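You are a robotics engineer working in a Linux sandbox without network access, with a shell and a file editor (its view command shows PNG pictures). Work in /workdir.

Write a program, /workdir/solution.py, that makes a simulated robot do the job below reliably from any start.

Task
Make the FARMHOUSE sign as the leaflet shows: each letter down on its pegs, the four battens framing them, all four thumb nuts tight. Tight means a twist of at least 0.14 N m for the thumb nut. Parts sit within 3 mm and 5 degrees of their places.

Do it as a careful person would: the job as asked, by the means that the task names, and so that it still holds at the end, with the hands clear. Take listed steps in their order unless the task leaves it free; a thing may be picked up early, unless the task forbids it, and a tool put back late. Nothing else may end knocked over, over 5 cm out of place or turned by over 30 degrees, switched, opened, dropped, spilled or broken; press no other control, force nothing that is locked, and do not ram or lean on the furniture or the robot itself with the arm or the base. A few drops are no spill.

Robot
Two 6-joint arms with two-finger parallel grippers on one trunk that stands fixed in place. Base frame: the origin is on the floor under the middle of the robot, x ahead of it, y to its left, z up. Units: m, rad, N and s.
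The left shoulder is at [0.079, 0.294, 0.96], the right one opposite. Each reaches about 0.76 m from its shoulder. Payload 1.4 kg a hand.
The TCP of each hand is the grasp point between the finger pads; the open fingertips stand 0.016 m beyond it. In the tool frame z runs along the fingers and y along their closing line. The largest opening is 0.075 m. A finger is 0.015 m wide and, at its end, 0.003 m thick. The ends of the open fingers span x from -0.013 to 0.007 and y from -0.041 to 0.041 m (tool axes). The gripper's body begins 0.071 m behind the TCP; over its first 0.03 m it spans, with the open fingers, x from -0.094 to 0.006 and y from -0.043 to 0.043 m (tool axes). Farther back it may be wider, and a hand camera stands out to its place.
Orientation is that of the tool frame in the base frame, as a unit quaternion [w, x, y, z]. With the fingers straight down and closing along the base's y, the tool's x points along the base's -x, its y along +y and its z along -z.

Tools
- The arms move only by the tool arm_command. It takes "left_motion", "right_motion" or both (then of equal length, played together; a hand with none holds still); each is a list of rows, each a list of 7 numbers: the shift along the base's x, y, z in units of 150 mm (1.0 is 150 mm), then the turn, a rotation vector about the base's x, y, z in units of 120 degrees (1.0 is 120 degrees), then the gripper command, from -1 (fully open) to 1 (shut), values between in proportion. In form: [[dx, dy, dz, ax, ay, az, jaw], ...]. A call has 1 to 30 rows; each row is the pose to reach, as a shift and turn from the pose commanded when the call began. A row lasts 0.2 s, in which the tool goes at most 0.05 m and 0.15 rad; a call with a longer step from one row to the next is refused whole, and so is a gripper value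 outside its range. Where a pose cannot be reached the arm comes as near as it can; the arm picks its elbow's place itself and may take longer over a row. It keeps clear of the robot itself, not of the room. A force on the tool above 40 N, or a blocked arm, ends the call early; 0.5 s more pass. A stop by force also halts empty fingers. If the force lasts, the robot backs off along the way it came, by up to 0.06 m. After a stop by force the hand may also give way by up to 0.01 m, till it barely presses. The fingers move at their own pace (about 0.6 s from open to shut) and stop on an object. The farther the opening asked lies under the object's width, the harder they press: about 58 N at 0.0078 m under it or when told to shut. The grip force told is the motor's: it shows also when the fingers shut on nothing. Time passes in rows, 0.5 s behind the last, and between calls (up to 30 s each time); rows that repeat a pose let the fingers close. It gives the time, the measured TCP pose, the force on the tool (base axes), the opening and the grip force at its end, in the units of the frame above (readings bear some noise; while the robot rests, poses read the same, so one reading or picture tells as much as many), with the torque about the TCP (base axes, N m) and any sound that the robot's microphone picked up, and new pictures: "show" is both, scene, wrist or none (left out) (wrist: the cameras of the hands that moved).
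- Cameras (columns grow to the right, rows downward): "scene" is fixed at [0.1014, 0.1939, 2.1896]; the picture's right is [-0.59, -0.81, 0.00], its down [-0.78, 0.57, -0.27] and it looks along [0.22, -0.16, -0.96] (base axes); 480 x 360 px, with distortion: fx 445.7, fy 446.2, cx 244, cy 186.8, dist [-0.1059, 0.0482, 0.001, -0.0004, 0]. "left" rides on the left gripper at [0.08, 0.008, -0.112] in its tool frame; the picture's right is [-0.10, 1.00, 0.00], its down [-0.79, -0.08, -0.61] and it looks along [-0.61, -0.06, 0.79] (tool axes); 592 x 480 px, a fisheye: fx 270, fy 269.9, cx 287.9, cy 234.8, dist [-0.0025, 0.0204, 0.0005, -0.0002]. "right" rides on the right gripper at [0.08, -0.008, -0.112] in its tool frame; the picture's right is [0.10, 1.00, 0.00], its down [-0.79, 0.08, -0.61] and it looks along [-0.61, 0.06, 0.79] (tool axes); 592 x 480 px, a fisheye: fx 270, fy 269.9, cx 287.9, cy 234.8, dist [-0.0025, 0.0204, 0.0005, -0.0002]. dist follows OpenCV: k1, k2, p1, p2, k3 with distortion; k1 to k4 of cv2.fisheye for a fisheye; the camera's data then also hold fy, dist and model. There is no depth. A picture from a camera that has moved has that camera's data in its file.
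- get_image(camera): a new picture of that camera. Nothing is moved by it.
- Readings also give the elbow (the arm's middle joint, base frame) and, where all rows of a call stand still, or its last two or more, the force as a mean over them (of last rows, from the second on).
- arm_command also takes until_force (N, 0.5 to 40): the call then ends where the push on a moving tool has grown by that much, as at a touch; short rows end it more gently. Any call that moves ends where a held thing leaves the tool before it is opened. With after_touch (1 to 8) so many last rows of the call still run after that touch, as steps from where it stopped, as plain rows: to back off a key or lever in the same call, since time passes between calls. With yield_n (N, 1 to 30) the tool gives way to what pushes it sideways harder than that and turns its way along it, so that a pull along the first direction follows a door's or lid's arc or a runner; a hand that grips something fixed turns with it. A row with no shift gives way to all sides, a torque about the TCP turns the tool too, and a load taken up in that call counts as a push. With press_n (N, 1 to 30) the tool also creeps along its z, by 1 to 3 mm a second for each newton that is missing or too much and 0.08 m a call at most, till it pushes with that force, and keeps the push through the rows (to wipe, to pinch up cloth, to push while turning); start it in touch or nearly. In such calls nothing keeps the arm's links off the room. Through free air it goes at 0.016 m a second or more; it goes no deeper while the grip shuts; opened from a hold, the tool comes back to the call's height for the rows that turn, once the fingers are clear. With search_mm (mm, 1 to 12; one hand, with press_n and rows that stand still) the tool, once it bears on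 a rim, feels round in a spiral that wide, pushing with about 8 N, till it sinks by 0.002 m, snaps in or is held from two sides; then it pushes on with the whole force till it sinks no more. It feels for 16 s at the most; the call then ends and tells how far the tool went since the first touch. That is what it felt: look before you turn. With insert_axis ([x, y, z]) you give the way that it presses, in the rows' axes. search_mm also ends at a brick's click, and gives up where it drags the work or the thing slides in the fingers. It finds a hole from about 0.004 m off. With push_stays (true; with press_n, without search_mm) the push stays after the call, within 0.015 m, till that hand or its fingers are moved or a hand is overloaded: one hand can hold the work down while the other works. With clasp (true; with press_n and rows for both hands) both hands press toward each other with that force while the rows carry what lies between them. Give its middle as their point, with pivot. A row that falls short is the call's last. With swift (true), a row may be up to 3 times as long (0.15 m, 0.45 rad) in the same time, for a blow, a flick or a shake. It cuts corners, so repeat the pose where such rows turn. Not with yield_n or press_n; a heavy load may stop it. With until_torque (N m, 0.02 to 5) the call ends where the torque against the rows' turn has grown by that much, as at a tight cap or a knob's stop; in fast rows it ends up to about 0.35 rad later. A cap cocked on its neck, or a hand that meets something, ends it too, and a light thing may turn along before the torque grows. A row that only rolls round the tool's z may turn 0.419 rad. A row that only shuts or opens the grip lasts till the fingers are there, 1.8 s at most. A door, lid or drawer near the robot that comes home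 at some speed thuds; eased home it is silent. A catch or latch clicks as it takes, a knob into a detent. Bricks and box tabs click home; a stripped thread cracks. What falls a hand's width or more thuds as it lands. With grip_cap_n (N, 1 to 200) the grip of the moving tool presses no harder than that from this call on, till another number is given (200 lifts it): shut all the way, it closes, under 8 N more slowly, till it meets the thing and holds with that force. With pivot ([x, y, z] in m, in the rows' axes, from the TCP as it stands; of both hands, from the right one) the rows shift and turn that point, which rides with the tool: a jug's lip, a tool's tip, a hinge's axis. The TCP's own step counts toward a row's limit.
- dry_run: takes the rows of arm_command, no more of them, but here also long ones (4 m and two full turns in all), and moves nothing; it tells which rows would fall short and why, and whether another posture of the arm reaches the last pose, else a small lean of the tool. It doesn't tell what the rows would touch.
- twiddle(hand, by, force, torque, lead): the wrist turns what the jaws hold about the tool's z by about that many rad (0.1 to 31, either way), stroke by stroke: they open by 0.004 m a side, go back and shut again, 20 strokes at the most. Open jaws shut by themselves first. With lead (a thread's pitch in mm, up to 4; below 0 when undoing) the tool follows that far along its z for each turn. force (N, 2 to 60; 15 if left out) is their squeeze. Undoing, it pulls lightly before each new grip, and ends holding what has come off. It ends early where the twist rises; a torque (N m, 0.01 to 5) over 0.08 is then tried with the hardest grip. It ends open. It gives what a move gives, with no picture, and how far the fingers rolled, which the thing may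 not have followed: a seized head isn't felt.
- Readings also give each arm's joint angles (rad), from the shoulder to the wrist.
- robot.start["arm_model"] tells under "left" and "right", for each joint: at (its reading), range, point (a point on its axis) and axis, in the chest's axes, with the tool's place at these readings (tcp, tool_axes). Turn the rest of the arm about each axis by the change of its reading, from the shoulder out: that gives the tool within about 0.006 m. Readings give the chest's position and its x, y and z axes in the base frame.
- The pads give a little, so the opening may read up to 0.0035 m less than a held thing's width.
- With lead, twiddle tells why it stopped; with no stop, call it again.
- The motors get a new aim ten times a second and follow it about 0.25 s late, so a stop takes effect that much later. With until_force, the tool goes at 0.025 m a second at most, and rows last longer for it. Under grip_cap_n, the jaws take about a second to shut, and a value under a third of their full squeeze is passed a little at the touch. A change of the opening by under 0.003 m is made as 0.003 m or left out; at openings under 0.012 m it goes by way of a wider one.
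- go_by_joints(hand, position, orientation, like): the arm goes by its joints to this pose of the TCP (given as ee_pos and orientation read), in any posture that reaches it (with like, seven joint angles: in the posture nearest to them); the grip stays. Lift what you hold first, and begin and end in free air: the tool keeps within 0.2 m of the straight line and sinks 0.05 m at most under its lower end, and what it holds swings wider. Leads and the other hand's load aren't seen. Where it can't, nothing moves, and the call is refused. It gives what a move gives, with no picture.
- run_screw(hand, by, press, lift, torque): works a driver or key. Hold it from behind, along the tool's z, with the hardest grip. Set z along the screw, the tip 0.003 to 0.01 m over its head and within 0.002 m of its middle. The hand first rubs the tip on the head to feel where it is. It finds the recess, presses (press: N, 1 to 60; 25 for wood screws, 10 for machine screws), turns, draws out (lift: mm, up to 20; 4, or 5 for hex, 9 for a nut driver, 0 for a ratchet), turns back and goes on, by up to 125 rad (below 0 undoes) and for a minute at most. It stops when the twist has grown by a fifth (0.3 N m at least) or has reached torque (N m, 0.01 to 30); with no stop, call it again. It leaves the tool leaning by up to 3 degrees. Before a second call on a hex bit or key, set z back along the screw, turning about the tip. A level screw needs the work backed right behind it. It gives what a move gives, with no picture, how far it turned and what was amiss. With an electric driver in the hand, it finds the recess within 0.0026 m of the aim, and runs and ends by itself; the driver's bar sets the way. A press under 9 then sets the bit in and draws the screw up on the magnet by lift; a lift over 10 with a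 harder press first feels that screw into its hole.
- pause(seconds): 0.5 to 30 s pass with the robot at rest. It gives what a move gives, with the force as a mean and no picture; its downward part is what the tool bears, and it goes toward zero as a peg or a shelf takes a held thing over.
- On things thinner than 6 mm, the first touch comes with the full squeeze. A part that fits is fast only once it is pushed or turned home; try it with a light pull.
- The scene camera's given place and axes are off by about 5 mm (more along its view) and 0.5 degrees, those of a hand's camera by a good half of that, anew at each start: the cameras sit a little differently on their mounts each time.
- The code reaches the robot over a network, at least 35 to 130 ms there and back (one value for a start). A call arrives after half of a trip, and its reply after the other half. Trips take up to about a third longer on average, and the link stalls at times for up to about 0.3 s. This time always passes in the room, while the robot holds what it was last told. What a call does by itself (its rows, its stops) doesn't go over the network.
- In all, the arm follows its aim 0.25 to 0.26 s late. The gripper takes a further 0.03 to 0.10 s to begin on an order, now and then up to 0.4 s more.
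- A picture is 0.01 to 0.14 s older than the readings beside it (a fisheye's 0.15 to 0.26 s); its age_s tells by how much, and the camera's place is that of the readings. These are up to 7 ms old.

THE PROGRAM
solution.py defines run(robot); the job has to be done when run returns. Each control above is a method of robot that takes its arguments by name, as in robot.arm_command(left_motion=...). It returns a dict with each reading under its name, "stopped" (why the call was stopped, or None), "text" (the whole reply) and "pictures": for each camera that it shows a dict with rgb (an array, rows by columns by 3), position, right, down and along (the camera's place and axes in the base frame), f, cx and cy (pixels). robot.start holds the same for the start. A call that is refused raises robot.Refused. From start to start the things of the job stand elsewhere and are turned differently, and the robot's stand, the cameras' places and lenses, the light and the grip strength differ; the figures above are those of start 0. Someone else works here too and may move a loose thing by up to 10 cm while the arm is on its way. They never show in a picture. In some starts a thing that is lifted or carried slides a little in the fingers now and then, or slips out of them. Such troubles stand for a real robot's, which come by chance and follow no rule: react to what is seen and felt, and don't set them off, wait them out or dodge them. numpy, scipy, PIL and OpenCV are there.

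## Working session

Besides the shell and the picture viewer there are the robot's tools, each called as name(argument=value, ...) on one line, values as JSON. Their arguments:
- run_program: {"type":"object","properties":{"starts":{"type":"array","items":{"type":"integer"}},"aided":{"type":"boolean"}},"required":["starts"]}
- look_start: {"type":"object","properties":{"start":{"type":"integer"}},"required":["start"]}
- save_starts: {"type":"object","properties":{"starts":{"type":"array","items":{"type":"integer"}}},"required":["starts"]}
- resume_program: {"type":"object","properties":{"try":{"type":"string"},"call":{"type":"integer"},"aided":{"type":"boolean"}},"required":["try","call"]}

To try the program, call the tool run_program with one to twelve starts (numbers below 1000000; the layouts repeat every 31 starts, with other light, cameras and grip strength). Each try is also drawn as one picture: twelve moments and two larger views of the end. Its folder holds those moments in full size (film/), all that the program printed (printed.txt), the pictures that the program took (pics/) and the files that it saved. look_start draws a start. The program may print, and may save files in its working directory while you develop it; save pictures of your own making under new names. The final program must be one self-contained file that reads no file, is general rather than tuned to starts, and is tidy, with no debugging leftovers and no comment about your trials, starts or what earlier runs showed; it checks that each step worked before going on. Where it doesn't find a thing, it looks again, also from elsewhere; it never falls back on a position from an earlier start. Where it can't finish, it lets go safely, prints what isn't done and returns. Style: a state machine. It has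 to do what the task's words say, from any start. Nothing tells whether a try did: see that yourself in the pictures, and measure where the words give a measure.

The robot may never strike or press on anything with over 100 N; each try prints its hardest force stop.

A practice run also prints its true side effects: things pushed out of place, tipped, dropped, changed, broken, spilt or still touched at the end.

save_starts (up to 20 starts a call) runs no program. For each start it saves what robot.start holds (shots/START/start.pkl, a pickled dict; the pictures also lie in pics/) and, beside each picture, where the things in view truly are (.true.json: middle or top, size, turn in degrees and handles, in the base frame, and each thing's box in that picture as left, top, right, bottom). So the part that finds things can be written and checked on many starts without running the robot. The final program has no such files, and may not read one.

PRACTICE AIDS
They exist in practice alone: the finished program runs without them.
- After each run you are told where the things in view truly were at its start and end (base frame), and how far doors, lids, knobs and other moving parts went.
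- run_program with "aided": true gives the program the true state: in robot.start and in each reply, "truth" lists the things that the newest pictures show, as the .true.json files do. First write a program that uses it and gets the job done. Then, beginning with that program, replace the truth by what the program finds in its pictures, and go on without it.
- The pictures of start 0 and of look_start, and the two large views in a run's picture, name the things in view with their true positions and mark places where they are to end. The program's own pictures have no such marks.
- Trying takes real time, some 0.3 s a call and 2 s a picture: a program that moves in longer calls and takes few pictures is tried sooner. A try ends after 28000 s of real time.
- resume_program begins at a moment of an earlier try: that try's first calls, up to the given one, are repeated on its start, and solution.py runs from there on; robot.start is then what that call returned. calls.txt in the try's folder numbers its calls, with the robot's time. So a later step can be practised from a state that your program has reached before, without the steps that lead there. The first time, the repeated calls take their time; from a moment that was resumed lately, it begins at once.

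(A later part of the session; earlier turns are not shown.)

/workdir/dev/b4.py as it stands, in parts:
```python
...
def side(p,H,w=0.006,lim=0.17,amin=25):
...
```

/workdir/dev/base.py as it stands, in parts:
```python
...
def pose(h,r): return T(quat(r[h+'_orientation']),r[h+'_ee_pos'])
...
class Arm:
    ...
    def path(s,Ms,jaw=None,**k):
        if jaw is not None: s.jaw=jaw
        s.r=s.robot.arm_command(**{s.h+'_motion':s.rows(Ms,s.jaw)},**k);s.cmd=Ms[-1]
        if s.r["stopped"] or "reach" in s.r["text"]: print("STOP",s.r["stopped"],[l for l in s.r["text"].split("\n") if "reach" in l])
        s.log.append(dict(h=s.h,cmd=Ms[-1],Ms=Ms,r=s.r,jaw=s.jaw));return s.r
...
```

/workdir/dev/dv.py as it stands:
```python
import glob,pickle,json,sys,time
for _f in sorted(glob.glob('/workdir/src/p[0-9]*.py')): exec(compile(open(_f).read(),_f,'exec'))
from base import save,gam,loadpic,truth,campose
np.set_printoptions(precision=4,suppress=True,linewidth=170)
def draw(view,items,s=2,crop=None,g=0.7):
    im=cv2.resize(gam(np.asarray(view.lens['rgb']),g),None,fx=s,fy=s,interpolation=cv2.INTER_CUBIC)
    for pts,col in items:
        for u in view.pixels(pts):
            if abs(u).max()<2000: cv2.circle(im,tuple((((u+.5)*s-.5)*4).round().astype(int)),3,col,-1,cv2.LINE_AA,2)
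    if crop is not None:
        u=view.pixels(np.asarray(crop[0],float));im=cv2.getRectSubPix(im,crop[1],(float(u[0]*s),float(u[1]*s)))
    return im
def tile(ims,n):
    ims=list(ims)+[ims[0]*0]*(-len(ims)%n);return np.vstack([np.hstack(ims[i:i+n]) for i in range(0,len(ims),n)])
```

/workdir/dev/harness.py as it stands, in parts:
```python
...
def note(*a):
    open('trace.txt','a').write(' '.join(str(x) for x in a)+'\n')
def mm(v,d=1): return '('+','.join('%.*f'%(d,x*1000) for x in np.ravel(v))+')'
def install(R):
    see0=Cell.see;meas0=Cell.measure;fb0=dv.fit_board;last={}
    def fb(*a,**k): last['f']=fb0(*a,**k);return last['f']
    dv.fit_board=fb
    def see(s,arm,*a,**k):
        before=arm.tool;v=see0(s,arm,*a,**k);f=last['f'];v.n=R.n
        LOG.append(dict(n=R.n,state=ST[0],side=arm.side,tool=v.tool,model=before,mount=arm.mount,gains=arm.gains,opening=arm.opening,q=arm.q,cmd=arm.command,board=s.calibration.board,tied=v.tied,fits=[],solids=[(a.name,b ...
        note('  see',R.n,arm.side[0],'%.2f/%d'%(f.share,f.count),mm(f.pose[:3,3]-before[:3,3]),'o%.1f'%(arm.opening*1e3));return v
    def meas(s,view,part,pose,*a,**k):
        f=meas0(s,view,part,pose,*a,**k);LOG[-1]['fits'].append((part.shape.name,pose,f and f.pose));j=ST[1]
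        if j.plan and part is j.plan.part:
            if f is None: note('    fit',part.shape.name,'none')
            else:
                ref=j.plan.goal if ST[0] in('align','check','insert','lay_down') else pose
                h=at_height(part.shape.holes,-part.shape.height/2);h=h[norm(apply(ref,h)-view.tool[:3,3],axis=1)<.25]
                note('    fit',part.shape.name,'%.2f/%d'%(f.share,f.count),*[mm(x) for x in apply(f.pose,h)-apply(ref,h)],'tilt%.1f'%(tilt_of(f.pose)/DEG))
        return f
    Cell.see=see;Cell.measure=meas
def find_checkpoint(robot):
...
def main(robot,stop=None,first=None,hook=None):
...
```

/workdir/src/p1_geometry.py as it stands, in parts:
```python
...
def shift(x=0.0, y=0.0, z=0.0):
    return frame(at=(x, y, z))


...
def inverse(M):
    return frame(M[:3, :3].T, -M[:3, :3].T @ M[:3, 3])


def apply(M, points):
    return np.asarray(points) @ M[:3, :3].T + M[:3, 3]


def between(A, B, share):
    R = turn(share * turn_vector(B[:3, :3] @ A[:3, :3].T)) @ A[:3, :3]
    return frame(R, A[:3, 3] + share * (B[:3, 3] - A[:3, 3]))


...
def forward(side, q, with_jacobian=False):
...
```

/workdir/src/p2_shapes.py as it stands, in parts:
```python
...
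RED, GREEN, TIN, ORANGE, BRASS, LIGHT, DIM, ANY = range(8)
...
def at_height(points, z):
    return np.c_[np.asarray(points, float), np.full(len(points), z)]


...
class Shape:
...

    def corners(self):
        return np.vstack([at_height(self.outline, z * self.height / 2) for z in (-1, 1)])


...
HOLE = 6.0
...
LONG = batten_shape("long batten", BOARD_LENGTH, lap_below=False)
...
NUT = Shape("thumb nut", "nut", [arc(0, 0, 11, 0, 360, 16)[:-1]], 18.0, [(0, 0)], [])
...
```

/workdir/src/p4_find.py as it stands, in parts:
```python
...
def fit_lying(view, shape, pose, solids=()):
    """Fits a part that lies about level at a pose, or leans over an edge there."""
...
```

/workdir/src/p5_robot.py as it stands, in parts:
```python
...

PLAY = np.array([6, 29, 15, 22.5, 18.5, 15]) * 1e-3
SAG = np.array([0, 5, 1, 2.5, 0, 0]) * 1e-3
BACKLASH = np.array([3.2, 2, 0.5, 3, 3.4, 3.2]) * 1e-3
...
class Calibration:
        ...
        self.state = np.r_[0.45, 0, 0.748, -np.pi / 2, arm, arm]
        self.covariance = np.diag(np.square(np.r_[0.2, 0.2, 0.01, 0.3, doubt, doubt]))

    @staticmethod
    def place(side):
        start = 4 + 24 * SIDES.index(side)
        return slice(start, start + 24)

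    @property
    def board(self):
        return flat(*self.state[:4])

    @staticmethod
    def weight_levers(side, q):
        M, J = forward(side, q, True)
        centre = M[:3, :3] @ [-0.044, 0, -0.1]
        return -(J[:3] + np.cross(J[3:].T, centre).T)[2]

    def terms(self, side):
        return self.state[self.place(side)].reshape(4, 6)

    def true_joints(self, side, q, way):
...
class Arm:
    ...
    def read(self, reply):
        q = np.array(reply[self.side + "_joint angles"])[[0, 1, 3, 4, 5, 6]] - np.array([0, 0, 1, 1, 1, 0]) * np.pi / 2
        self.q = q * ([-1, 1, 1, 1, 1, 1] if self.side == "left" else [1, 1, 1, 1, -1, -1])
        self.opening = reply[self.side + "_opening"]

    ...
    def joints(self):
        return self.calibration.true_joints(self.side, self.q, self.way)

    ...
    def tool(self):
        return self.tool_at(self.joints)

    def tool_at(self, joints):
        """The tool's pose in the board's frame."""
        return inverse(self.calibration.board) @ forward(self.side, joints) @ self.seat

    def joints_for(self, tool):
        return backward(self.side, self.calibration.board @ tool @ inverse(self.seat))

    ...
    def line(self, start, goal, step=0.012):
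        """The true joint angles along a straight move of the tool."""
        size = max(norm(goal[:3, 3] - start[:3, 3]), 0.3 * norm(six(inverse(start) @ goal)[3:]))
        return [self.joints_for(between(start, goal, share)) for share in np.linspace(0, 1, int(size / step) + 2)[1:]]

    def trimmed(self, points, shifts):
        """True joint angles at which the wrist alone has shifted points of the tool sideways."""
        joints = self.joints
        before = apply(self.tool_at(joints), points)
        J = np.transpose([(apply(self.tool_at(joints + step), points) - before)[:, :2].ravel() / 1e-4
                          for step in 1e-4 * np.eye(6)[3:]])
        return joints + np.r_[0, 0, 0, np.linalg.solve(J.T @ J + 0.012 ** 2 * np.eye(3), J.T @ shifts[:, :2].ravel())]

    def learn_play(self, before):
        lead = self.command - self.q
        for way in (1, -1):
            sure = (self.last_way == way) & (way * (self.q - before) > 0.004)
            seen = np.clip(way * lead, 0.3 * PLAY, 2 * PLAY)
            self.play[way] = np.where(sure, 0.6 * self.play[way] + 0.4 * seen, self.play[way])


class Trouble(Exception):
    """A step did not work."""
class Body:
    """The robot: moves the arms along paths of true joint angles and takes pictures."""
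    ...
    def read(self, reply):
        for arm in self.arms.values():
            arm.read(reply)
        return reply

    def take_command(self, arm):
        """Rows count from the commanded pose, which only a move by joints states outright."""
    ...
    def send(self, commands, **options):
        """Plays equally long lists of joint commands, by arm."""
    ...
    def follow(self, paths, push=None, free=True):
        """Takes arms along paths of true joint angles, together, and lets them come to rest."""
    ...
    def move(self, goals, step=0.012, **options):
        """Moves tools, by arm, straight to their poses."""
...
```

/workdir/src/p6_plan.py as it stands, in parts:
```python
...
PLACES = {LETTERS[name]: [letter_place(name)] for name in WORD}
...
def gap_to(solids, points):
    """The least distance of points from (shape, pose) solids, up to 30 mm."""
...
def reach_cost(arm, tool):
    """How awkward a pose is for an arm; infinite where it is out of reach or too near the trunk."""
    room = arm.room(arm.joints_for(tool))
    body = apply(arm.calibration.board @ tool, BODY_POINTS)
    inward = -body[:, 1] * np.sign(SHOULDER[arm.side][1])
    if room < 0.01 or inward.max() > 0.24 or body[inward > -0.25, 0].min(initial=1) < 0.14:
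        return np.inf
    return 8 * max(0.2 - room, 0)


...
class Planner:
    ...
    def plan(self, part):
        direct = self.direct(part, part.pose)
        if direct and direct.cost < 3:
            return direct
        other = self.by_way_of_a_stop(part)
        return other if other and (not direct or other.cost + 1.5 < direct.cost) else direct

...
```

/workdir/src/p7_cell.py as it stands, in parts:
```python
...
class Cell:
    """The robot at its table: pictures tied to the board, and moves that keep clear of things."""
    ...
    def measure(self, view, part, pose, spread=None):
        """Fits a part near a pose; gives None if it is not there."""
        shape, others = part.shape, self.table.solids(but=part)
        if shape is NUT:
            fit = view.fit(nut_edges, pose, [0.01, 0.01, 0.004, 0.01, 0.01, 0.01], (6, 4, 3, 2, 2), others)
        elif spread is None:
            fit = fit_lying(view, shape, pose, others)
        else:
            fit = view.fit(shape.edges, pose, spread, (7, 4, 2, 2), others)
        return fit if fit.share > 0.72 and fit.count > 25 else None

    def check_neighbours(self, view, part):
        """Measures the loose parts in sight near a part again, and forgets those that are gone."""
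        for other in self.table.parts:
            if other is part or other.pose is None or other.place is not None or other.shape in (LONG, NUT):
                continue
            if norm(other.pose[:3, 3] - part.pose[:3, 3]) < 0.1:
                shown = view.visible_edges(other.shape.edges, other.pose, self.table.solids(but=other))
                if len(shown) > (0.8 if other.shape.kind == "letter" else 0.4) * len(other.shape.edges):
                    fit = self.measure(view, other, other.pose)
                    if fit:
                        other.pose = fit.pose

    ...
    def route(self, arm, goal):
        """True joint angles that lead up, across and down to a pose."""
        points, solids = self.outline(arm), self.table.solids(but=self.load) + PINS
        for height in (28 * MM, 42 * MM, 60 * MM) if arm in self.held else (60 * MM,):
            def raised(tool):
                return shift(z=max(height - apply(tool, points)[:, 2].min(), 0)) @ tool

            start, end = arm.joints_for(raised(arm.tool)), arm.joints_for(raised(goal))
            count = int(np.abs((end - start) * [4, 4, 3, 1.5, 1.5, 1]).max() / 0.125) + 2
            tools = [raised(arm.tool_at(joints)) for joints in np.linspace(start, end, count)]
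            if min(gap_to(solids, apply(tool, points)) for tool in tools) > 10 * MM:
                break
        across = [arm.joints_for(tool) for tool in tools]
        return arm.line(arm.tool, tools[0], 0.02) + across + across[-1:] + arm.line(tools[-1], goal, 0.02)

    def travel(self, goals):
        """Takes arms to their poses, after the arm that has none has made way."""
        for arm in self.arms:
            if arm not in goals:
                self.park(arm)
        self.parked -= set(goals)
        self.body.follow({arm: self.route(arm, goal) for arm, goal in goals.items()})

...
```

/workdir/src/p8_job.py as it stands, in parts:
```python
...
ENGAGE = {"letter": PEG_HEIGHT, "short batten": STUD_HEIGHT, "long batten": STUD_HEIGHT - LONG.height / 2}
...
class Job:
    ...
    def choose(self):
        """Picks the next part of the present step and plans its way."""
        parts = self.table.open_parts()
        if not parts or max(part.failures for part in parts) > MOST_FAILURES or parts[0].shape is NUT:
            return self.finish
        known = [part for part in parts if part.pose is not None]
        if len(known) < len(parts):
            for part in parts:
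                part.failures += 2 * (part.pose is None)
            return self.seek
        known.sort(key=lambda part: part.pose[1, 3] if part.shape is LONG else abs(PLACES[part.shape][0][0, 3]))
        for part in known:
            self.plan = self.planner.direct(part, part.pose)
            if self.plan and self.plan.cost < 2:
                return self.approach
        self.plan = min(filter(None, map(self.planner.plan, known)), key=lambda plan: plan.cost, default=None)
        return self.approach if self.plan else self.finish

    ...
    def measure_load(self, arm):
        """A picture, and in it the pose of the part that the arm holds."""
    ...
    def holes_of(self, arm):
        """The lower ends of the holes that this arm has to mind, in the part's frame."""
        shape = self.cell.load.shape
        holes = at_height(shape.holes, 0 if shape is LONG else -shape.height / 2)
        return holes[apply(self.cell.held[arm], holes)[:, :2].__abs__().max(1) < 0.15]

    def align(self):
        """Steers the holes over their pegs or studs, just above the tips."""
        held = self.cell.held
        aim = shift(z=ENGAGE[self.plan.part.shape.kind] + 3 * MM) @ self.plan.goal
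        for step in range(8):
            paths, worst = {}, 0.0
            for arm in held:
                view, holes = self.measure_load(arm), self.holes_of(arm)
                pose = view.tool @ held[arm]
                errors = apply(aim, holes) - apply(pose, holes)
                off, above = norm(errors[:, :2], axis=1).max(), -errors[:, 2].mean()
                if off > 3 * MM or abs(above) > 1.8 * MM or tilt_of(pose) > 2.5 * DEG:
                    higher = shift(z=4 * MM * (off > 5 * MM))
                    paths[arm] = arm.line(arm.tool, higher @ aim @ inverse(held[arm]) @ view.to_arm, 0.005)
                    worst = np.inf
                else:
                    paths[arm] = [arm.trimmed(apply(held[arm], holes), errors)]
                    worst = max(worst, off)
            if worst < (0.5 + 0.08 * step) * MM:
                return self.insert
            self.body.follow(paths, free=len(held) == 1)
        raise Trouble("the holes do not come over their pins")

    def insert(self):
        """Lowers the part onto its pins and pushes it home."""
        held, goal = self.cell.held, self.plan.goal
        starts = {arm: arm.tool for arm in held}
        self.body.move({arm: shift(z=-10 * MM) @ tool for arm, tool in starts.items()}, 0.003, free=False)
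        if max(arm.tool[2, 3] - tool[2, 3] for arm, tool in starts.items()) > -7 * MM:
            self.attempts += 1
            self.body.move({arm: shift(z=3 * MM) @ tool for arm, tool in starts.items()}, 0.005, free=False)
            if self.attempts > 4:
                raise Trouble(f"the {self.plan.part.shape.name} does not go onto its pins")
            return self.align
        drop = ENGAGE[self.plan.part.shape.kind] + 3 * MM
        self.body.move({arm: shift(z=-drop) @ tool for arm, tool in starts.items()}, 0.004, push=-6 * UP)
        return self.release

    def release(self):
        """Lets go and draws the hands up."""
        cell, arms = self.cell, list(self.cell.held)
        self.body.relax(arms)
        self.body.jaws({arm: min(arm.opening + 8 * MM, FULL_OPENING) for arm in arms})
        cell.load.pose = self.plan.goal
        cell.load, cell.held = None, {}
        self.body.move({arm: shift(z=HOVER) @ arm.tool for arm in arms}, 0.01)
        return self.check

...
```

View /workdir/v/o.png

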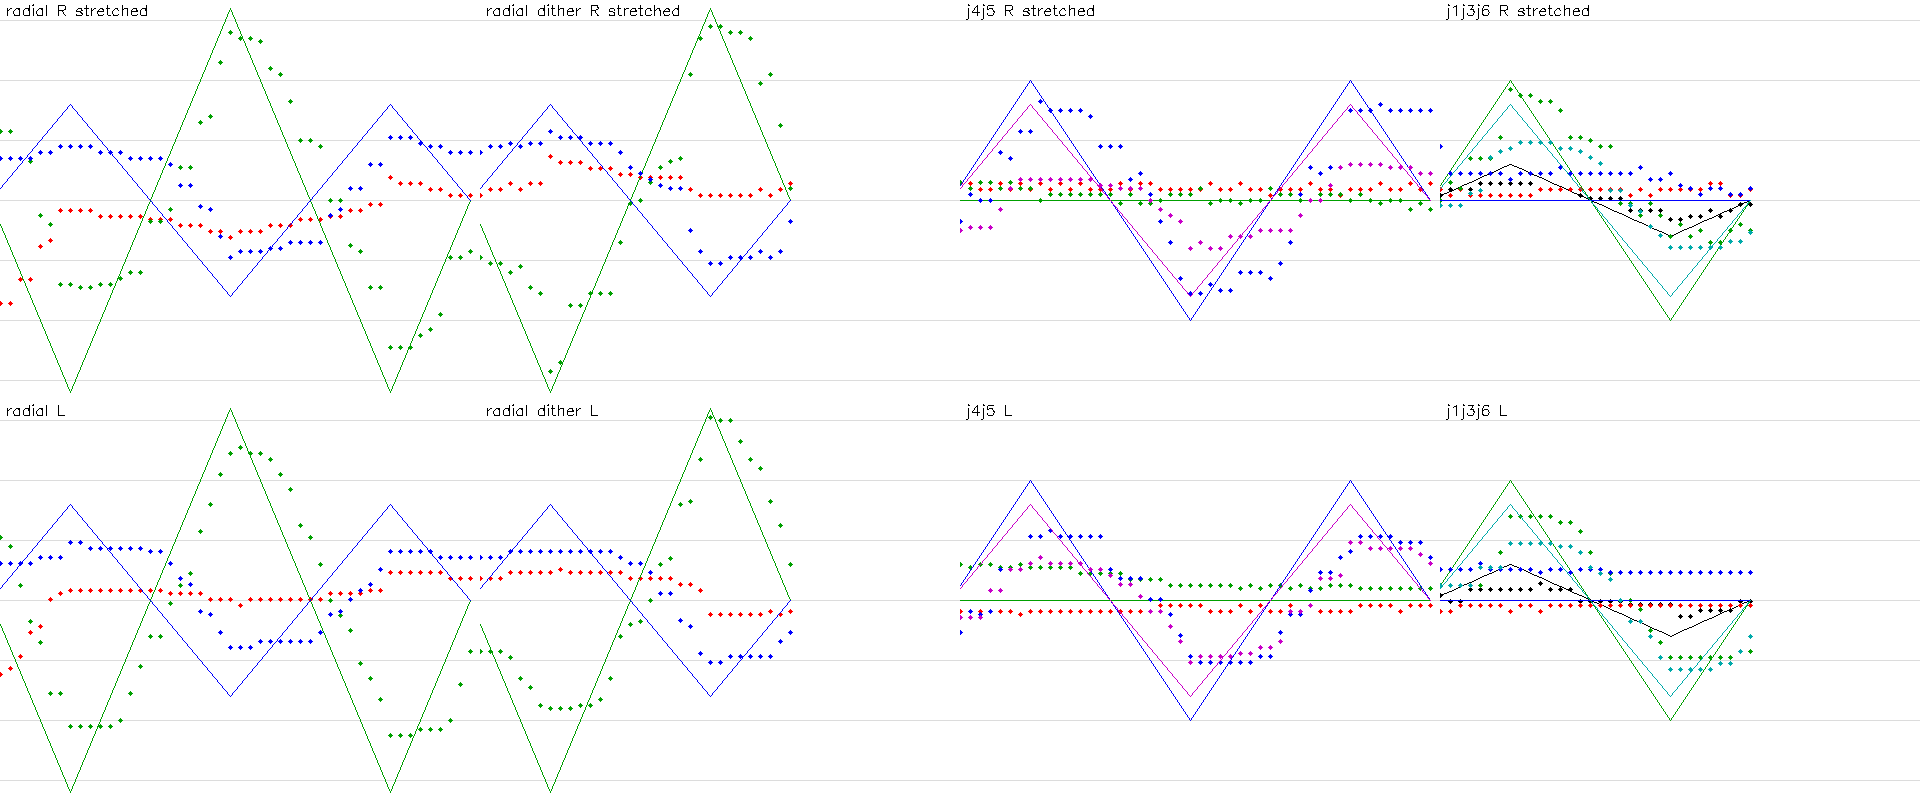

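```bash
cd /workdir; cat > solution.py <<'E'
import sys; sys.path.insert(0,'/workdir/dev')
from dv import *
def run(robot):
    b=Body(robot);L,R=b.arms['left'],b.arms['right'];out={};rng=np.random.default_rng(0)
    for a in(L,R): b.take_command(a)
    q0={R:np.array([10,50,-43,-17,2,-20])*DEG,L:np.array([-10,35,-10,-35,2,20])*DEG}
    b.send({a:[q0[a]]*3 for a in q0})
    s=np.array([1,1,1,-1,1,1])
    def test(name,back,rows,jit,hold=2,n=10):
        res=[]
        for i in range(n):
            d=jit*rng.normal(size=6)*np.array([2,3,4,5,5,5])*1e-3
            far=s*(2*PLAY+back*np.array([.3,.6,.8,1,1,1])*1e-3);near=s*back*np.array([.3,.6,.8,1,1,1])*1e-3
            b.send({a:[q0[a]+d-far]*2+list(np.linspace(q0[a]+d-near,q0[a]+d,rows))+[q0[a]+d]*hold for a in q0})
            res.append([(a.command-a.q)*1e3 for a in(R,L)])
        res=np.array(res)
        for k,a in enumerate((R,L)):
            J=forward(a.side,q0[a],True)[1][:3];print(name,a.side[0],res[:,k].mean(0).round(),res[:,k].std(0).round(1),(res[:,k]@J.T).std(0).round(2))
    test('same 20/4',20,4,0);test('jit 20/4',20,4,1);test('jit 20/2',20,2,1);test('jit 40/3',40,3,1);test('jit 20/10',20,10,1);test('jit 20/4 hold0',20,4,1,0);test('same 20/4',20,4,0)
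E
```

```text
(no output)
```

run_program(starts=[9])

```text
start 9: the program ran to its end; ended at 171 s after 75 calls; force stops 0; side effects: none; picture: runs/014_start9/film.png
truly, at the start (base frame, m): short batten middle [0.374, 0.329, 0.747], turned 107.0 degrees; tin f letter middle [0.36, 0.138, 0.746], turned -51.0 degrees; tin a letter middle [0.392, 0.216, 0.746], turned -94.0 degrees; long batten middle [0.674, -0.043, 0.747], turned -90.0 degrees; tin r letter middle [0.522, 0.383, 0.746], turned -135.0 degrees; tin h letter middle [0.392, 0.05, 0.746], turned -85.0 degrees; short batten middle [0.621, -0.477, 0.746], turned 71.0 degrees; tin o letter middle [0.366, -0.197, 0.746], turned 129.0 degrees; tin u letter middle [0.38, -0.273, 0.746], turned -99.0 degrees; long batten middle [0.717, -0.126, 0.739], turned -91.0 degrees; tin s letter middle [0.392, -0.116, 0.746], turned -86.0 degrees; tin e letter middle [0.472, -0.46, 0.746], turned 138.0 degrees; tin m letter middle [0.373, -0.041, 0.746], turned 107.0 degrees; thumb nut middle [0.779, 0.274, 0.739], turned -52.0 degrees; thumb nut middle [0.614, -0.341, 0.747], turned 2.0 degrees; thumb nut middle [0.467, 0.319, 0.747], turned 166.0 degrees
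truly, at the end (base frame, m): short batten middle [0.374, 0.329, 0.747], turned 107.0 degrees; tin f letter middle [0.36, 0.138, 0.746], turned -51.0 degrees; tin a letter middle [0.392, 0.216, 0.746], turned -94.0 degrees; long batten middle [0.674, -0.043, 0.747], turned -90.0 degrees; tin r letter middle [0.522, 0.383, 0.746], turned -135.0 degrees; tin h letter middle [0.392, 0.05, 0.746], turned -85.0 degrees; short batten middle [0.621, -0.477, 0.746], turned 71.0 degrees; tin o letter middle [0.366, -0.197, 0.746], turned 129.0 degrees; tin u letter middle [0.38, -0.273, 0.746], turned -99.0 degrees; long batten middle [0.717, -0.126, 0.739], turned -91.0 degrees; tin s letter middle [0.392, -0.116, 0.746], turned -86.0 degrees; tin e letter middle [0.472, -0.46, 0.746], turned 138.0 degrees; tin m letter middle [0.373, -0.041, 0.746], turned 107.0 degrees; thumb nut middle [0.779, 0.274, 0.739], turned -52.0 degrees; thumb nut middle [0.614, -0.341, 0.747], turned 2.0 degrees; thumb nut middle [0.467, 0.319, 0.747], turned 166.0 degrees
same 20/4 r [  5.  25.   8. -17.  19.  13.] [ 1.   7.3 10.6  6.5  2.4  2.5] [1.18 0.71 3.02]
same 20/4 l [  6.  24.  15. -18.  14.  13.] [1.9 2.9 4.8 3.9 1.3 2.7] [0.96 0.84 0.51]
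jit 20/4 r [  6.  29.   9. -17.  19.  12.] [ 1.1  7.5 12.8  8.   1.1  1.9] [1.52 0.77 1.43]
jit 20/4 l [  6.  23.  15. -19.  15.  12.] [2.4 3.1 6.6 5.4 2.  2.5] [0.89 0.92 1.91]
jit 20/2 r [  4.  30.   3. -11.  19.  14.] [ 2.6  3.6 15.   7.7  2.4  2.5] [1.53 1.25 2.86]
jit 20/2 l [  5.  25.  18. -20.  15.  14.] [1.8 4.5 8.2 6.6 2.7 3.6] [0.93 0.69 1.55]
jit 40/3 r [  6.  28.  13. -19.  19.  13.] [ 1.8  8.4 11.9  6.3  2.2  2.4] [1.32 0.81 1.4 ]
jit 40/3 l [  4.  21.  15. -15.  14.  14.] [1.6 2.8 4.3 4.5 2.5 2.1] [0.51 0.68 1.16]
jit 20/10 r [  4.  25.   5. -16.  20.  14.] [1.4 6.  6.2 5.  2.4 2.1] [0.74 0.85 2.11]
jit 20/10 l [  5.  24.  15. -17.  15.  13.] [1.1 3.4 2.9 2.5 2.7 1.7] [0.44 0.78 0.88]
jit 20/4 hold0 r [  5.  30.   4. -15.  21.  16.] [ 1.6  4.8 10.8  6.   2.   2.1] [1.3  0.7  1.83]
jit 20/4 hold0 l [  4.  26.  11. -17.  16.  16.] [2.1 3.8 6.2 4.2 2.4 1.7] [1.08 0.99 0.85]
same 20/4 r [  3.  26.   8. -17.  19.  13.] [1.2 2.4 9.  4.8 2.1 2.2] [1.4  0.51 1.99]
same 20/4 l [  6.  26.  11. -15.  14.  12.] [1.3 2.3 7.4 5.9 1.4 1.4] [0.81 0.52 1.21]
```

```bash
cd /workdir; python3 - <<'E'
def sub(p,*pairs):
    p='/workdir/src/'+p;s=open(p).read()
    for a,b in zip(pairs[::2],pairs[1::2]):
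        if isinstance(a,tuple): i=s.index(a[0]);j=s.index(a[1],i);s=s[:i]+b+s[j:]
        else:
            assert s.count(a)==1,(p,a,s.count(a));s=s.replace(a,b)
    open(p,'w').write(s)
open('/workdir/dev/ed.py','w').write('''def sub(p,*pairs):
    import glob
    p=glob.glob('/workdir/src/'+p+'*')[0];s=open(p).read()
    for a,b in zip(pairs[::2],pairs[1::2]):
        if isinstance(a,tuple):
            assert s.count(a[0])==1,(p,a,s.count(a[0]));i=s.index(a[0]);j=s.index(a[1],i) if a[1] else len(s);s=s[:i]+b+s[j:]
        else:
            assert s.count(a)==1,(p,a,s.count(a));s=s.replace(a,b)
    open(p,'w').write(s)
''')
sub('p2_shapes.py','''    def corners(self):
        return np.vstack([at_height(self.outline, z * self.height / 2) for z in (-1, 1)])
''','''    @property
    def close_edges(self):
        """The edges for a close look at a part that is known to be there, whatever lies behind it."""
        in_hole = norm(self.edges[:, None, :2] - self.holes, axis=2).min(1) < 0.51 * HOLE * MM
        return np.c_[self.edges[:, :6], np.where(in_hole, DIM, ANY), self.edges[:, 7]]
''')
sub('p5_robot.py',('    def trimmed(self','    def learn_play'),'',
'''seen = np.clip(way * lead, 0.3 * PLAY, 2 * PLAY)
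            self.play[way] = np.where(sure, 0.6 * self.play[way] + 0.4 * seen, self.play[way])''','''seen = np.clip(way * lead, 0, 2 * PLAY)
            self.play[way] = np.where(sure, 0.85 * self.play[way] + 0.15 * seen, self.play[way])''',
'PLAY = np.array([6, 29, 15, 22.5, 18.5, 15]) * 1e-3\nSAG = np.array([0, 5, 1, 2.5, 0, 0]) * 1e-3','PLAY = np.array([5.5, 29, 16, 21, 18, 14]) * 1e-3\nSAG = np.array([0, 3, 3, -1, 0, 0]) * 1e-3')
sub('p6_plan.py','''    room = arm.room(arm.joints_for(tool))
''','''    joints = arm.joints_for(tool)
    room = arm.room(joints)
''','return 8 * max(0.2 - room, 0)','return 8 * max(0.2 - room, 0) + max(-20 * DEG - joints[2], 0)')
sub('p7_cell.py',('        if shape is NUT:\n            fit = view.fit(nut_edges','    def check_neighbours'),'''        if shape is NUT:
            fit = view.fit(nut_edges, pose, [0.01, 0.01, 0.004, 0.01, 0.01, 0.01], (6, 4, 3, 2, 2), others)
        elif spread is None:
            rough = fit_lying(view, shape, pose, others)
            if rough.share < 0.5:
                return None
            fit = view.fit(shape.close_edges, pose, LYING, (3, 2, 2), others, start=rough.pose)
        else:
            fit = view.fit(shape.close_edges, pose, spread, (7, 4, 2, 2), others)
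        return fit if fit.share > 0.75 and fit.count > 25 else None

''',
('            count = int(np.abs((end','    def travel'),'''            tools = [raised(arm.tool_at(joints)) for joints in np.linspace(start, end, 40)]
            if min(gap_to(solids, apply(tool, points)) for tool in tools) > 10 * MM:
                break
        steps = np.array([six(inverse(A) @ B) for A, B in zip(tools, tools[1:])])
        rows = np.r_[0, np.cumsum(np.maximum(norm(steps[:, :3], axis=1) / 0.038, norm(steps[:, 3:], axis=1) / 0.118))]
        picks = np.interp(np.linspace(0, rows[-1], int(rows[-1]) + 2), rows, np.arange(40))
        across = [arm.joints_for(between(tools[min(int(i), 38)], tools[min(int(i), 38) + 1], i - min(int(i), 38)))
                  for i in picks]
        return arm.line(arm.tool, tools[0], 0.025) + across + across[-1:] + arm.line(tools[-1], goal, 0.025)

''')
sub('p8_job.py',
'''        known.sort(key=lambda part: part.pose[1, 3] if part.shape is LONG else abs(PLACES[part.shape][0][0, 3]))
''','''        known.sort(key=lambda part: part.pose[1, 3] if part.shape is LONG else PLACES[part.shape][0][0, 3] % 1
                   if PLACES[part.shape][0][0, 3] >= 0 else 1 - PLACES[part.shape][0][0, 3])
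''',
('    def align(self):','    def release'),'''    def align(self):
        """Steers the holes over their pegs or studs, just above the tips."""
        held = self.cell.held
        aim = shift(z=ENGAGE[self.plan.part.shape.kind] + 4 * MM) @ self.plan.goal
        for step in range(8):
            self.aims, worst = {}, 0.0
            for arm in held:
                view, holes = self.measure_load(arm), self.holes_of(arm)
                errors = apply(view.tool @ held[arm], holes) - apply(aim, holes)
                worst = max(worst, norm(errors * [1, 1, 0.4], axis=1).max())
                self.aims[arm] = aim @ inverse(held[arm]) @ view.to_arm
            if worst < (1.2 + 0.2 * step) * MM:
                return self.insert
            self.body.move(self.aims, 0.002, free=len(held) == 1)
        raise Trouble("the holes do not come over their pins")

    def insert(self):
        """Lowers the part onto its pins, wiggling it if it stands on their tips, and pushes it home."""
        def below(depth):
            return {arm: shift(z=-depth) @ aim for arm, aim in self.aims.items()}

        def entered():
            return all(arm.tool[2, 3] < aim[2, 3] for arm, aim in below(7 * MM).items())

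        self.body.move(below(12 * MM), 0.002, free=False)
        for radius in (2.5 * MM, 4.5 * MM):
            if not entered():
                circle = [shift(radius * np.cos(angle), radius * np.sin(angle)) for angle in np.arange(13) * 45 * DEG]
                self.body.follow({arm: [arm.joints_for(step @ aim) for step in circle + [np.eye(4)]]
                                  for arm, aim in below(12 * MM).items()}, free=False)
        if not entered():
            self.attempts += 1
            self.body.move(below(-3 * MM), 0.005, free=False)
            if self.attempts > 4:
                raise Trouble(f"the {self.plan.part.shape.name} does not go onto its pins")
            return self.align
        self.body.move(below(ENGAGE[self.plan.part.shape.kind] + 4 * MM), 0.004, push=-5 * UP)
        return self.release

''')
E
python3 - <<'E'
p='/workdir/dev/harness.py';s=open(p).read()
s=s.replace("    Cell.see=see;","""    fo0=Body.follow
    def fo(s,paths,*a,**k):
        try: fo0(s,paths,*a,**k)
        finally:
            if ST[0] in('insert','lay_down','screw','seat','tighten'): note('    move',R.n,*[mm(arm.tool[:3,3]-arm.tool_at(p[-1])[:3,3])+' F'+str(R.last[arm.side+'_force']) for arm,p in paths.items()])
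    Body.follow=fo
    Cell.see=see;""")
open(p,'w').write(s)
E
cat > solution.py <<'E'
import sys; sys.path.insert(0,'/workdir/dev')
import harness
def run(robot):
    harness.main(robot,stop=lambda j,n: n=='choose' and j.troubles>4)
E
```

```text
(no output)
```

run_program(starts=[0,5,17])

```text
start 0: the program ran to its end; ended at 398 s after 239 calls; force stops 0; side effects: none; picture: runs/015_start0/film.png
truly, at the start (base frame, m): short batten middle [0.357, 0.276, 0.747], turned -176.0 degrees; tin f letter middle [0.359, 0.346, 0.747], turned -106.0 degrees; tin a letter middle [0.292, 0.166, 0.746], turned -94.0 degrees; long batten middle [0.574, -0.093, 0.747], turned -90.0 degrees; tin r letter middle [0.481, 0.33, 0.746], turned 19.0 degrees; tin h letter middle [0.258, -0.02, 0.746], turned -164.0 degrees; short batten middle [0.572, -0.472, 0.747], turned -47.0 degrees; tin o letter middle [0.302, -0.501, 0.746], turned -9.0 degrees; tin u letter middle [0.292, -0.415, 0.746], turned -93.0 degrees; long batten middle [0.524, -0.073, 0.747], turned -90.0 degrees; tin s letter middle [0.27, -0.183, 0.746], turned -122.0 degrees; tin e letter middle [0.274, -0.272, 0.746], turned 67.0 degrees; tin m letter middle [0.299, 0.089, 0.746], turned -152.0 degrees; thumb nut middle [0.585, 0.27, 0.747], turned 115.0 degrees; thumb nut middle [0.623, -0.237, 0.739], turned 11.0 degrees; thumb nut middle [0.596, 0.365, 0.739], turned -70.0 degrees
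truly, at the end (base frame, m): short batten middle [0.357, 0.276, 0.747], turned -176.0 degrees; tin f letter middle [0.359, 0.346, 0.747], turned -106.0 degrees; tin a letter middle [0.263, 0.113, 0.746], turned -97.0 degrees; long batten middle [0.574, -0.093, 0.747], turned -90.0 degrees; tin r letter middle [0.417, 0.037, 0.756], turned -90.0 degrees; tin h letter middle [0.417, -0.083, 0.756], turned 90.0 degrees; short batten middle [0.572, -0.472, 0.747], turned -47.0 degrees; tin o letter middle [0.417, -0.143, 0.756], turned 91.0 degrees; tin u letter middle [0.417, -0.203, 0.756], turned -90.0 degrees; long batten middle [0.524, -0.073, 0.747], turned -90.0 degrees; tin s letter middle [0.417, -0.263, 0.756], turned 90.0 degrees; tin e letter middle [0.417, -0.323, 0.756], turned -90.0 degrees; tin m letter middle [0.417, -0.023, 0.756], turned -90.0 degrees; thumb nut middle [0.585, 0.27, 0.747], turned 115.0 degrees; thumb nut middle [0.623, -0.237, 0.739], turned 11.0 degrees; thumb nut middle [0.596, 0.365, 0.739], turned -70.0 degrees

start 5: the program ran to its end; ended at 798 s after 459 calls; force stops 0; side effects: fs short0 is still touched; picture: runs/015_start5/film.png
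truly, at the start (base frame, m): short batten middle [0.572, 0.448, 0.747], turned -89.0 degrees; tin f letter middle [0.352, 0.171, 0.747], turned 71.0 degrees; tin a letter middle [0.418, 0.437, 0.746], turned -55.0 degrees; long batten middle [0.674, 0.007, 0.747], turned -90.0 degrees; tin r letter middle [0.392, 0.349, 0.746], turned -87.0 degrees; tin h letter middle [0.392, 0.1, 0.746], turned -85.0 degrees; short batten middle [0.38, -0.399, 0.747], turned -154.0 degrees; tin o letter middle [0.387, -0.319, 0.746], turned -100.0 degrees; tin u letter middle [0.526, -0.421, 0.744], turned 108.0 degrees; long batten middle [0.624, 0.027, 0.747], turned -90.0 degrees; tin s letter middle [0.392, -0.066, 0.746], turned -86.0 degrees; tin e letter middle [0.392, -0.232, 0.746], turned -88.0 degrees; tin m letter middle [0.392, 0.017, 0.746], turned -92.0 degrees; thumb nut middle [0.744, 0.373, 0.739], turned -71.0 degrees; thumb nut middle [0.775, -0.31, 0.739], turned 63.0 degrees; thumb nut middle [0.51, 0.425, 0.747], turned -91.0 degrees
truly, at the end (base frame, m): short batten middle [0.345, 0.403, 0.929], turned 178.0 degrees; tin f letter middle [0.517, 0.257, 0.756], turned -90.0 degrees; tin a letter middle [0.517, 0.197, 0.756], turned -90.0 degrees; long batten middle [0.674, 0.007, 0.747], turned -90.0 degrees; tin r letter middle [0.518, 0.137, 0.756], turned -90.0 degrees; tin h letter middle [0.517, 0.018, 0.756], turned -90.0 degrees; short batten middle [0.38, -0.399, 0.747], turned -154.0 degrees; tin o letter middle [0.518, -0.043, 0.756], turned -90.0 degrees; tin u letter middle [0.518, -0.103, 0.756], turned -90.0 degrees; long batten middle [0.624, 0.027, 0.747], turned -90.0 degrees; tin s letter middle [0.518, -0.163, 0.756], turned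 90.0 degrees; tin e letter middle [0.517, -0.223, 0.756], turned -90.0 degrees; tin m letter middle [0.517, 0.077, 0.756], turned -90.0 degrees; thumb nut middle [0.744, 0.373, 0.739], turned -71.0 degrees; thumb nut middle [0.775, -0.31, 0.739], turned 63.0 degrees; thumb nut middle [0.51, 0.425, 0.747], turned -91.0 degrees

start 17: the program ran to its end; ended at 354 s after 212 calls; force stops 0; side effects: fs e is still touched; picture: runs/015_start17/film.png
truly, at the start (base frame, m): short batten middle [0.467, 0.315, 0.747], turned 0.0 degrees; tin f letter middle [0.342, 0.133, 0.746], turned -88.0 degrees; tin a letter middle [0.475, 0.413, 0.742], turned 64.0 degrees; long batten middle [0.624, -0.043, 0.747], turned -90.0 degrees; tin r letter middle [0.333, 0.358, 0.746], turned 101.0 degrees; tin h letter middle [0.342, 0.05, 0.746], turned -85.0 degrees; short batten middle [0.607, -0.441, 0.747], turned 51.0 degrees; tin o letter middle [0.343, -0.102, 0.746], turned 179.0 degrees; tin u letter middle [0.322, -0.351, 0.746], turned -2.0 degrees; long batten middle [0.574, -0.023, 0.747], turned -90.0 degrees; tin s letter middle [0.355, -0.436, 0.746], turned 17.0 degrees; tin e letter middle [0.342, -0.282, 0.746], turned -88.0 degrees; tin m letter middle [0.326, -0.023, 0.746], turned -9.0 degrees; thumb nut middle [0.637, 0.313, 0.747], turned -135.0 degrees; thumb nut middle [0.73, -0.284, 0.739], turned -39.0 degrees; thumb nut middle [0.575, 0.438, 0.741], turned 157.0 degrees
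truly, at the end (base frame, m): short batten middle [0.467, 0.315, 0.747], turned 0.0 degrees; tin f letter middle [0.342, 0.133, 0.746], turned -88.0 degrees; tin a letter middle [0.475, 0.414, 0.742], turned 65.0 degrees; long batten middle [0.624, -0.043, 0.747], turned -90.0 degrees; tin r letter middle [0.333, 0.358, 0.746], turned 101.0 degrees; tin h letter middle [0.467, -0.033, 0.756], turned -90.0 degrees; short batten middle [0.607, -0.441, 0.747], turned 51.0 degrees; tin o letter middle [0.468, -0.093, 0.756], turned 90.0 degrees; tin u letter middle [0.468, -0.153, 0.756], turned -90.0 degrees; long batten middle [0.574, -0.023, 0.747], turned -90.0 degrees; tin s letter middle [0.467, -0.213, 0.756], turned -90.0 degrees; tin e letter middle [0.343, -0.403, 0.933], turned 1.0 degrees; tin m letter middle [0.326, -0.023, 0.746], turned -9.0 degrees; thumb nut middle [0.637, 0.313, 0.747], turned -135.0 degrees; thumb nut middle [0.73, -0.284, 0.739], turned -39.0 degrees; thumb nut middle [0.575, 0.438, 0.741], turned 157.0 degrees
```

```bash
cd /workdir; cat > dev/sm.py <<'E'
import sys,glob,re
for f in sorted(glob.glob('/workdir/runs/'+sys.argv[1]+'*/trace.txt')):
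    print('==',f.split('/')[3]);line='';st=''
    for l in open(f):
        w=l.split()
        if l.startswith('approach'):
            if line: print(line)
            line=' '.join(w[1:2]+w[4:])+' |' if '-v' in sys.argv else w[1]+' '+l[l.index(w[3])+len(w[3]):l.index('cost')].strip()+' |';st=''
        elif l.startswith('!!'): line+=' ['+' '.join(w[1:])+']'
        elif l.startswith('PRINT'): 
            if ':' not in w[1]: line+=' <'+' '.join(w[1:])[:80]+'>'
        elif not l.startswith(' '):
            st=w[0]
            if st not in('grip','carry','release','check','choose'): line+=' '+st+(w[1] if st in('seek','survey','end') else '')
            if st=='finish': line+=' '+w[2]+' '+w[3]
        elif w[0]=='see' and st in('align',): line+='.'
        elif w[0]=='move' and st=='insert': line+='+'
    print(line)
E
python3 dev/sm.py 015 -v
```

```text
== 015_start0
 wake calibrate survey26
52 H cost0.1 at(-63,-159,-3) yaw105 tilt0 right w46 o62 p10 l0 | align.. insert++
74 O cost0.1 at(418,-116,-2) yaw81 tilt0 right w46 o62 p10 l0 | align... insert+++
98 U cost1.1 at(334,-127,-4) yaw-3 tilt3 right w46 o62 p10 l0 | align... insert++
119 S cost0.1 at(100,-147,-3) yaw147 tilt1 right w58 o74 p10 l0 | align.. insert++
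139 E cost0.3 at(189,-144,-1) yaw157 tilt1 right w58 o74 p10 l0 | align.. insert++
160 M cost0.3 at(-172,-118,-3) yaw-62 tilt0 left w50 o66 p10 l0 | align... insert++
182 R cost0.1 at(-413,63,-2) yaw109 tilt1 left w44 o60 p10 l0 | align.. insert++
203 A cost0.1 at(-249,-125,-3) yaw-4 tilt1 left w37 o53 p10 l0 | [Trouble the A is not where it was 206] recover seek207
209 A cost1.1 at(-195,-112,-5) yaw1 tilt1 left w37 o53 p10 l0 | [Trouble the move ended early: stopped in row 3 (left hand): the held thing left the tool; the commanded pose is now the measured one 216] recover
220 A cost0.1 at(-195,-113,-2) yaw-0 tilt0 left w37 o53 p10 l0 | [Trouble the A is not where it was 223] recover seek224
226 A cost0.2 at(-196,-153,-1) yaw-7 tilt10 left w37 o53 p-0 l0 | [Trouble the A lies otherwise than planned 229] recover
230 A cost0.1 at(-197,-154,-3) yaw-8 tilt1 left w37 o53 p10 l0 | [Trouble the move ended early: out of reach 236] recover end239
== 015_start17
 wake calibrate survey26
73 H cost0.2 at(-83,-125,-4) yaw5 tilt1 right w46 o62 p10 l0 | align........ insert++
105 O cost0.1 at(69,-124,-1) yaw89 tilt2 right w46 o62 p10 l0 | align... insert+++
128 U cost0.1 at(318,-145,-2) yaw88 tilt0 right w46 o62 p10 l0 | align.. insert++
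147 S cost0.1 at(403,-112,-3) yaw107 tilt0 right w58 o74 p10 l0 | align... insert++++ align. insert++
174 E cost0.3 at(249,-125,-2) yaw2 tilt2 right w58 o74 p10 l0 | align.... insert++++ align........ [Trouble the holes do not come over their pins 211] recover finish t350 rt706 <Not done: F, A, R, M, E, short batten, short batten, long batten, long batten, t> end212
== 015_start5
 wake calibrate survey26
75 H cost0.5 at(-83,-125,-3) yaw5 tilt1 left w46 o62 p20 l0 | align..... insert++++ align.... insert+++
112 O cost0.5 at(336,-130,-3) yaw170 tilt0 right w46 o62 p20 l0 | align.. insert++
132 S cost0.2 at(83,-125,-3) yaw4 tilt1 right w58 o74 p10 l0 | align.. insert++
153 E cost1.3 at(248,-122,-4) yaw2 tilt0 right w58 o74 p10 l0 | align... insert++++ align... insert++
183 M cost0.3 at(-0,-125,-3) yaw-2 tilt0 left w50 o66 p20 l0 | align....... insert++++ align.. insert++++ align.... insert++++ align.... insert++
242 R cost0.2 at(-332,-125,-2) yaw3 tilt1 left w44 o60 p10 l0 | align... insert++
263 A cost0.1 at(-421,-99,-4) yaw35 tilt0 left w37 o53 p10 l0 | align.... insert++
286 F cost0.3 at(-154,-164,-2) yaw161 tilt15 left w58 o69 p10 l0 | align.. insert++
307 U stop cost0.6 at(439,8,-5) yaw-162 tilt13 right w46 o62 p20 l0 | lay_down
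326 U cost0.3 at(161,-119,-2) yaw120 tilt1 right w46 o62 p20 l0 | align.... insert++ seek351 survey351 seek399 survey399
448 short batten cost0.7 at(-431,54,0) yaw1 tilt7 left w20 o36 p20 l0 | [Trouble the short batten does not show in the fingers 458] recover finish t793 rt1525 <Not done: short batten, short batten, long batten, long batten, thumb nut, thumb> end459
```

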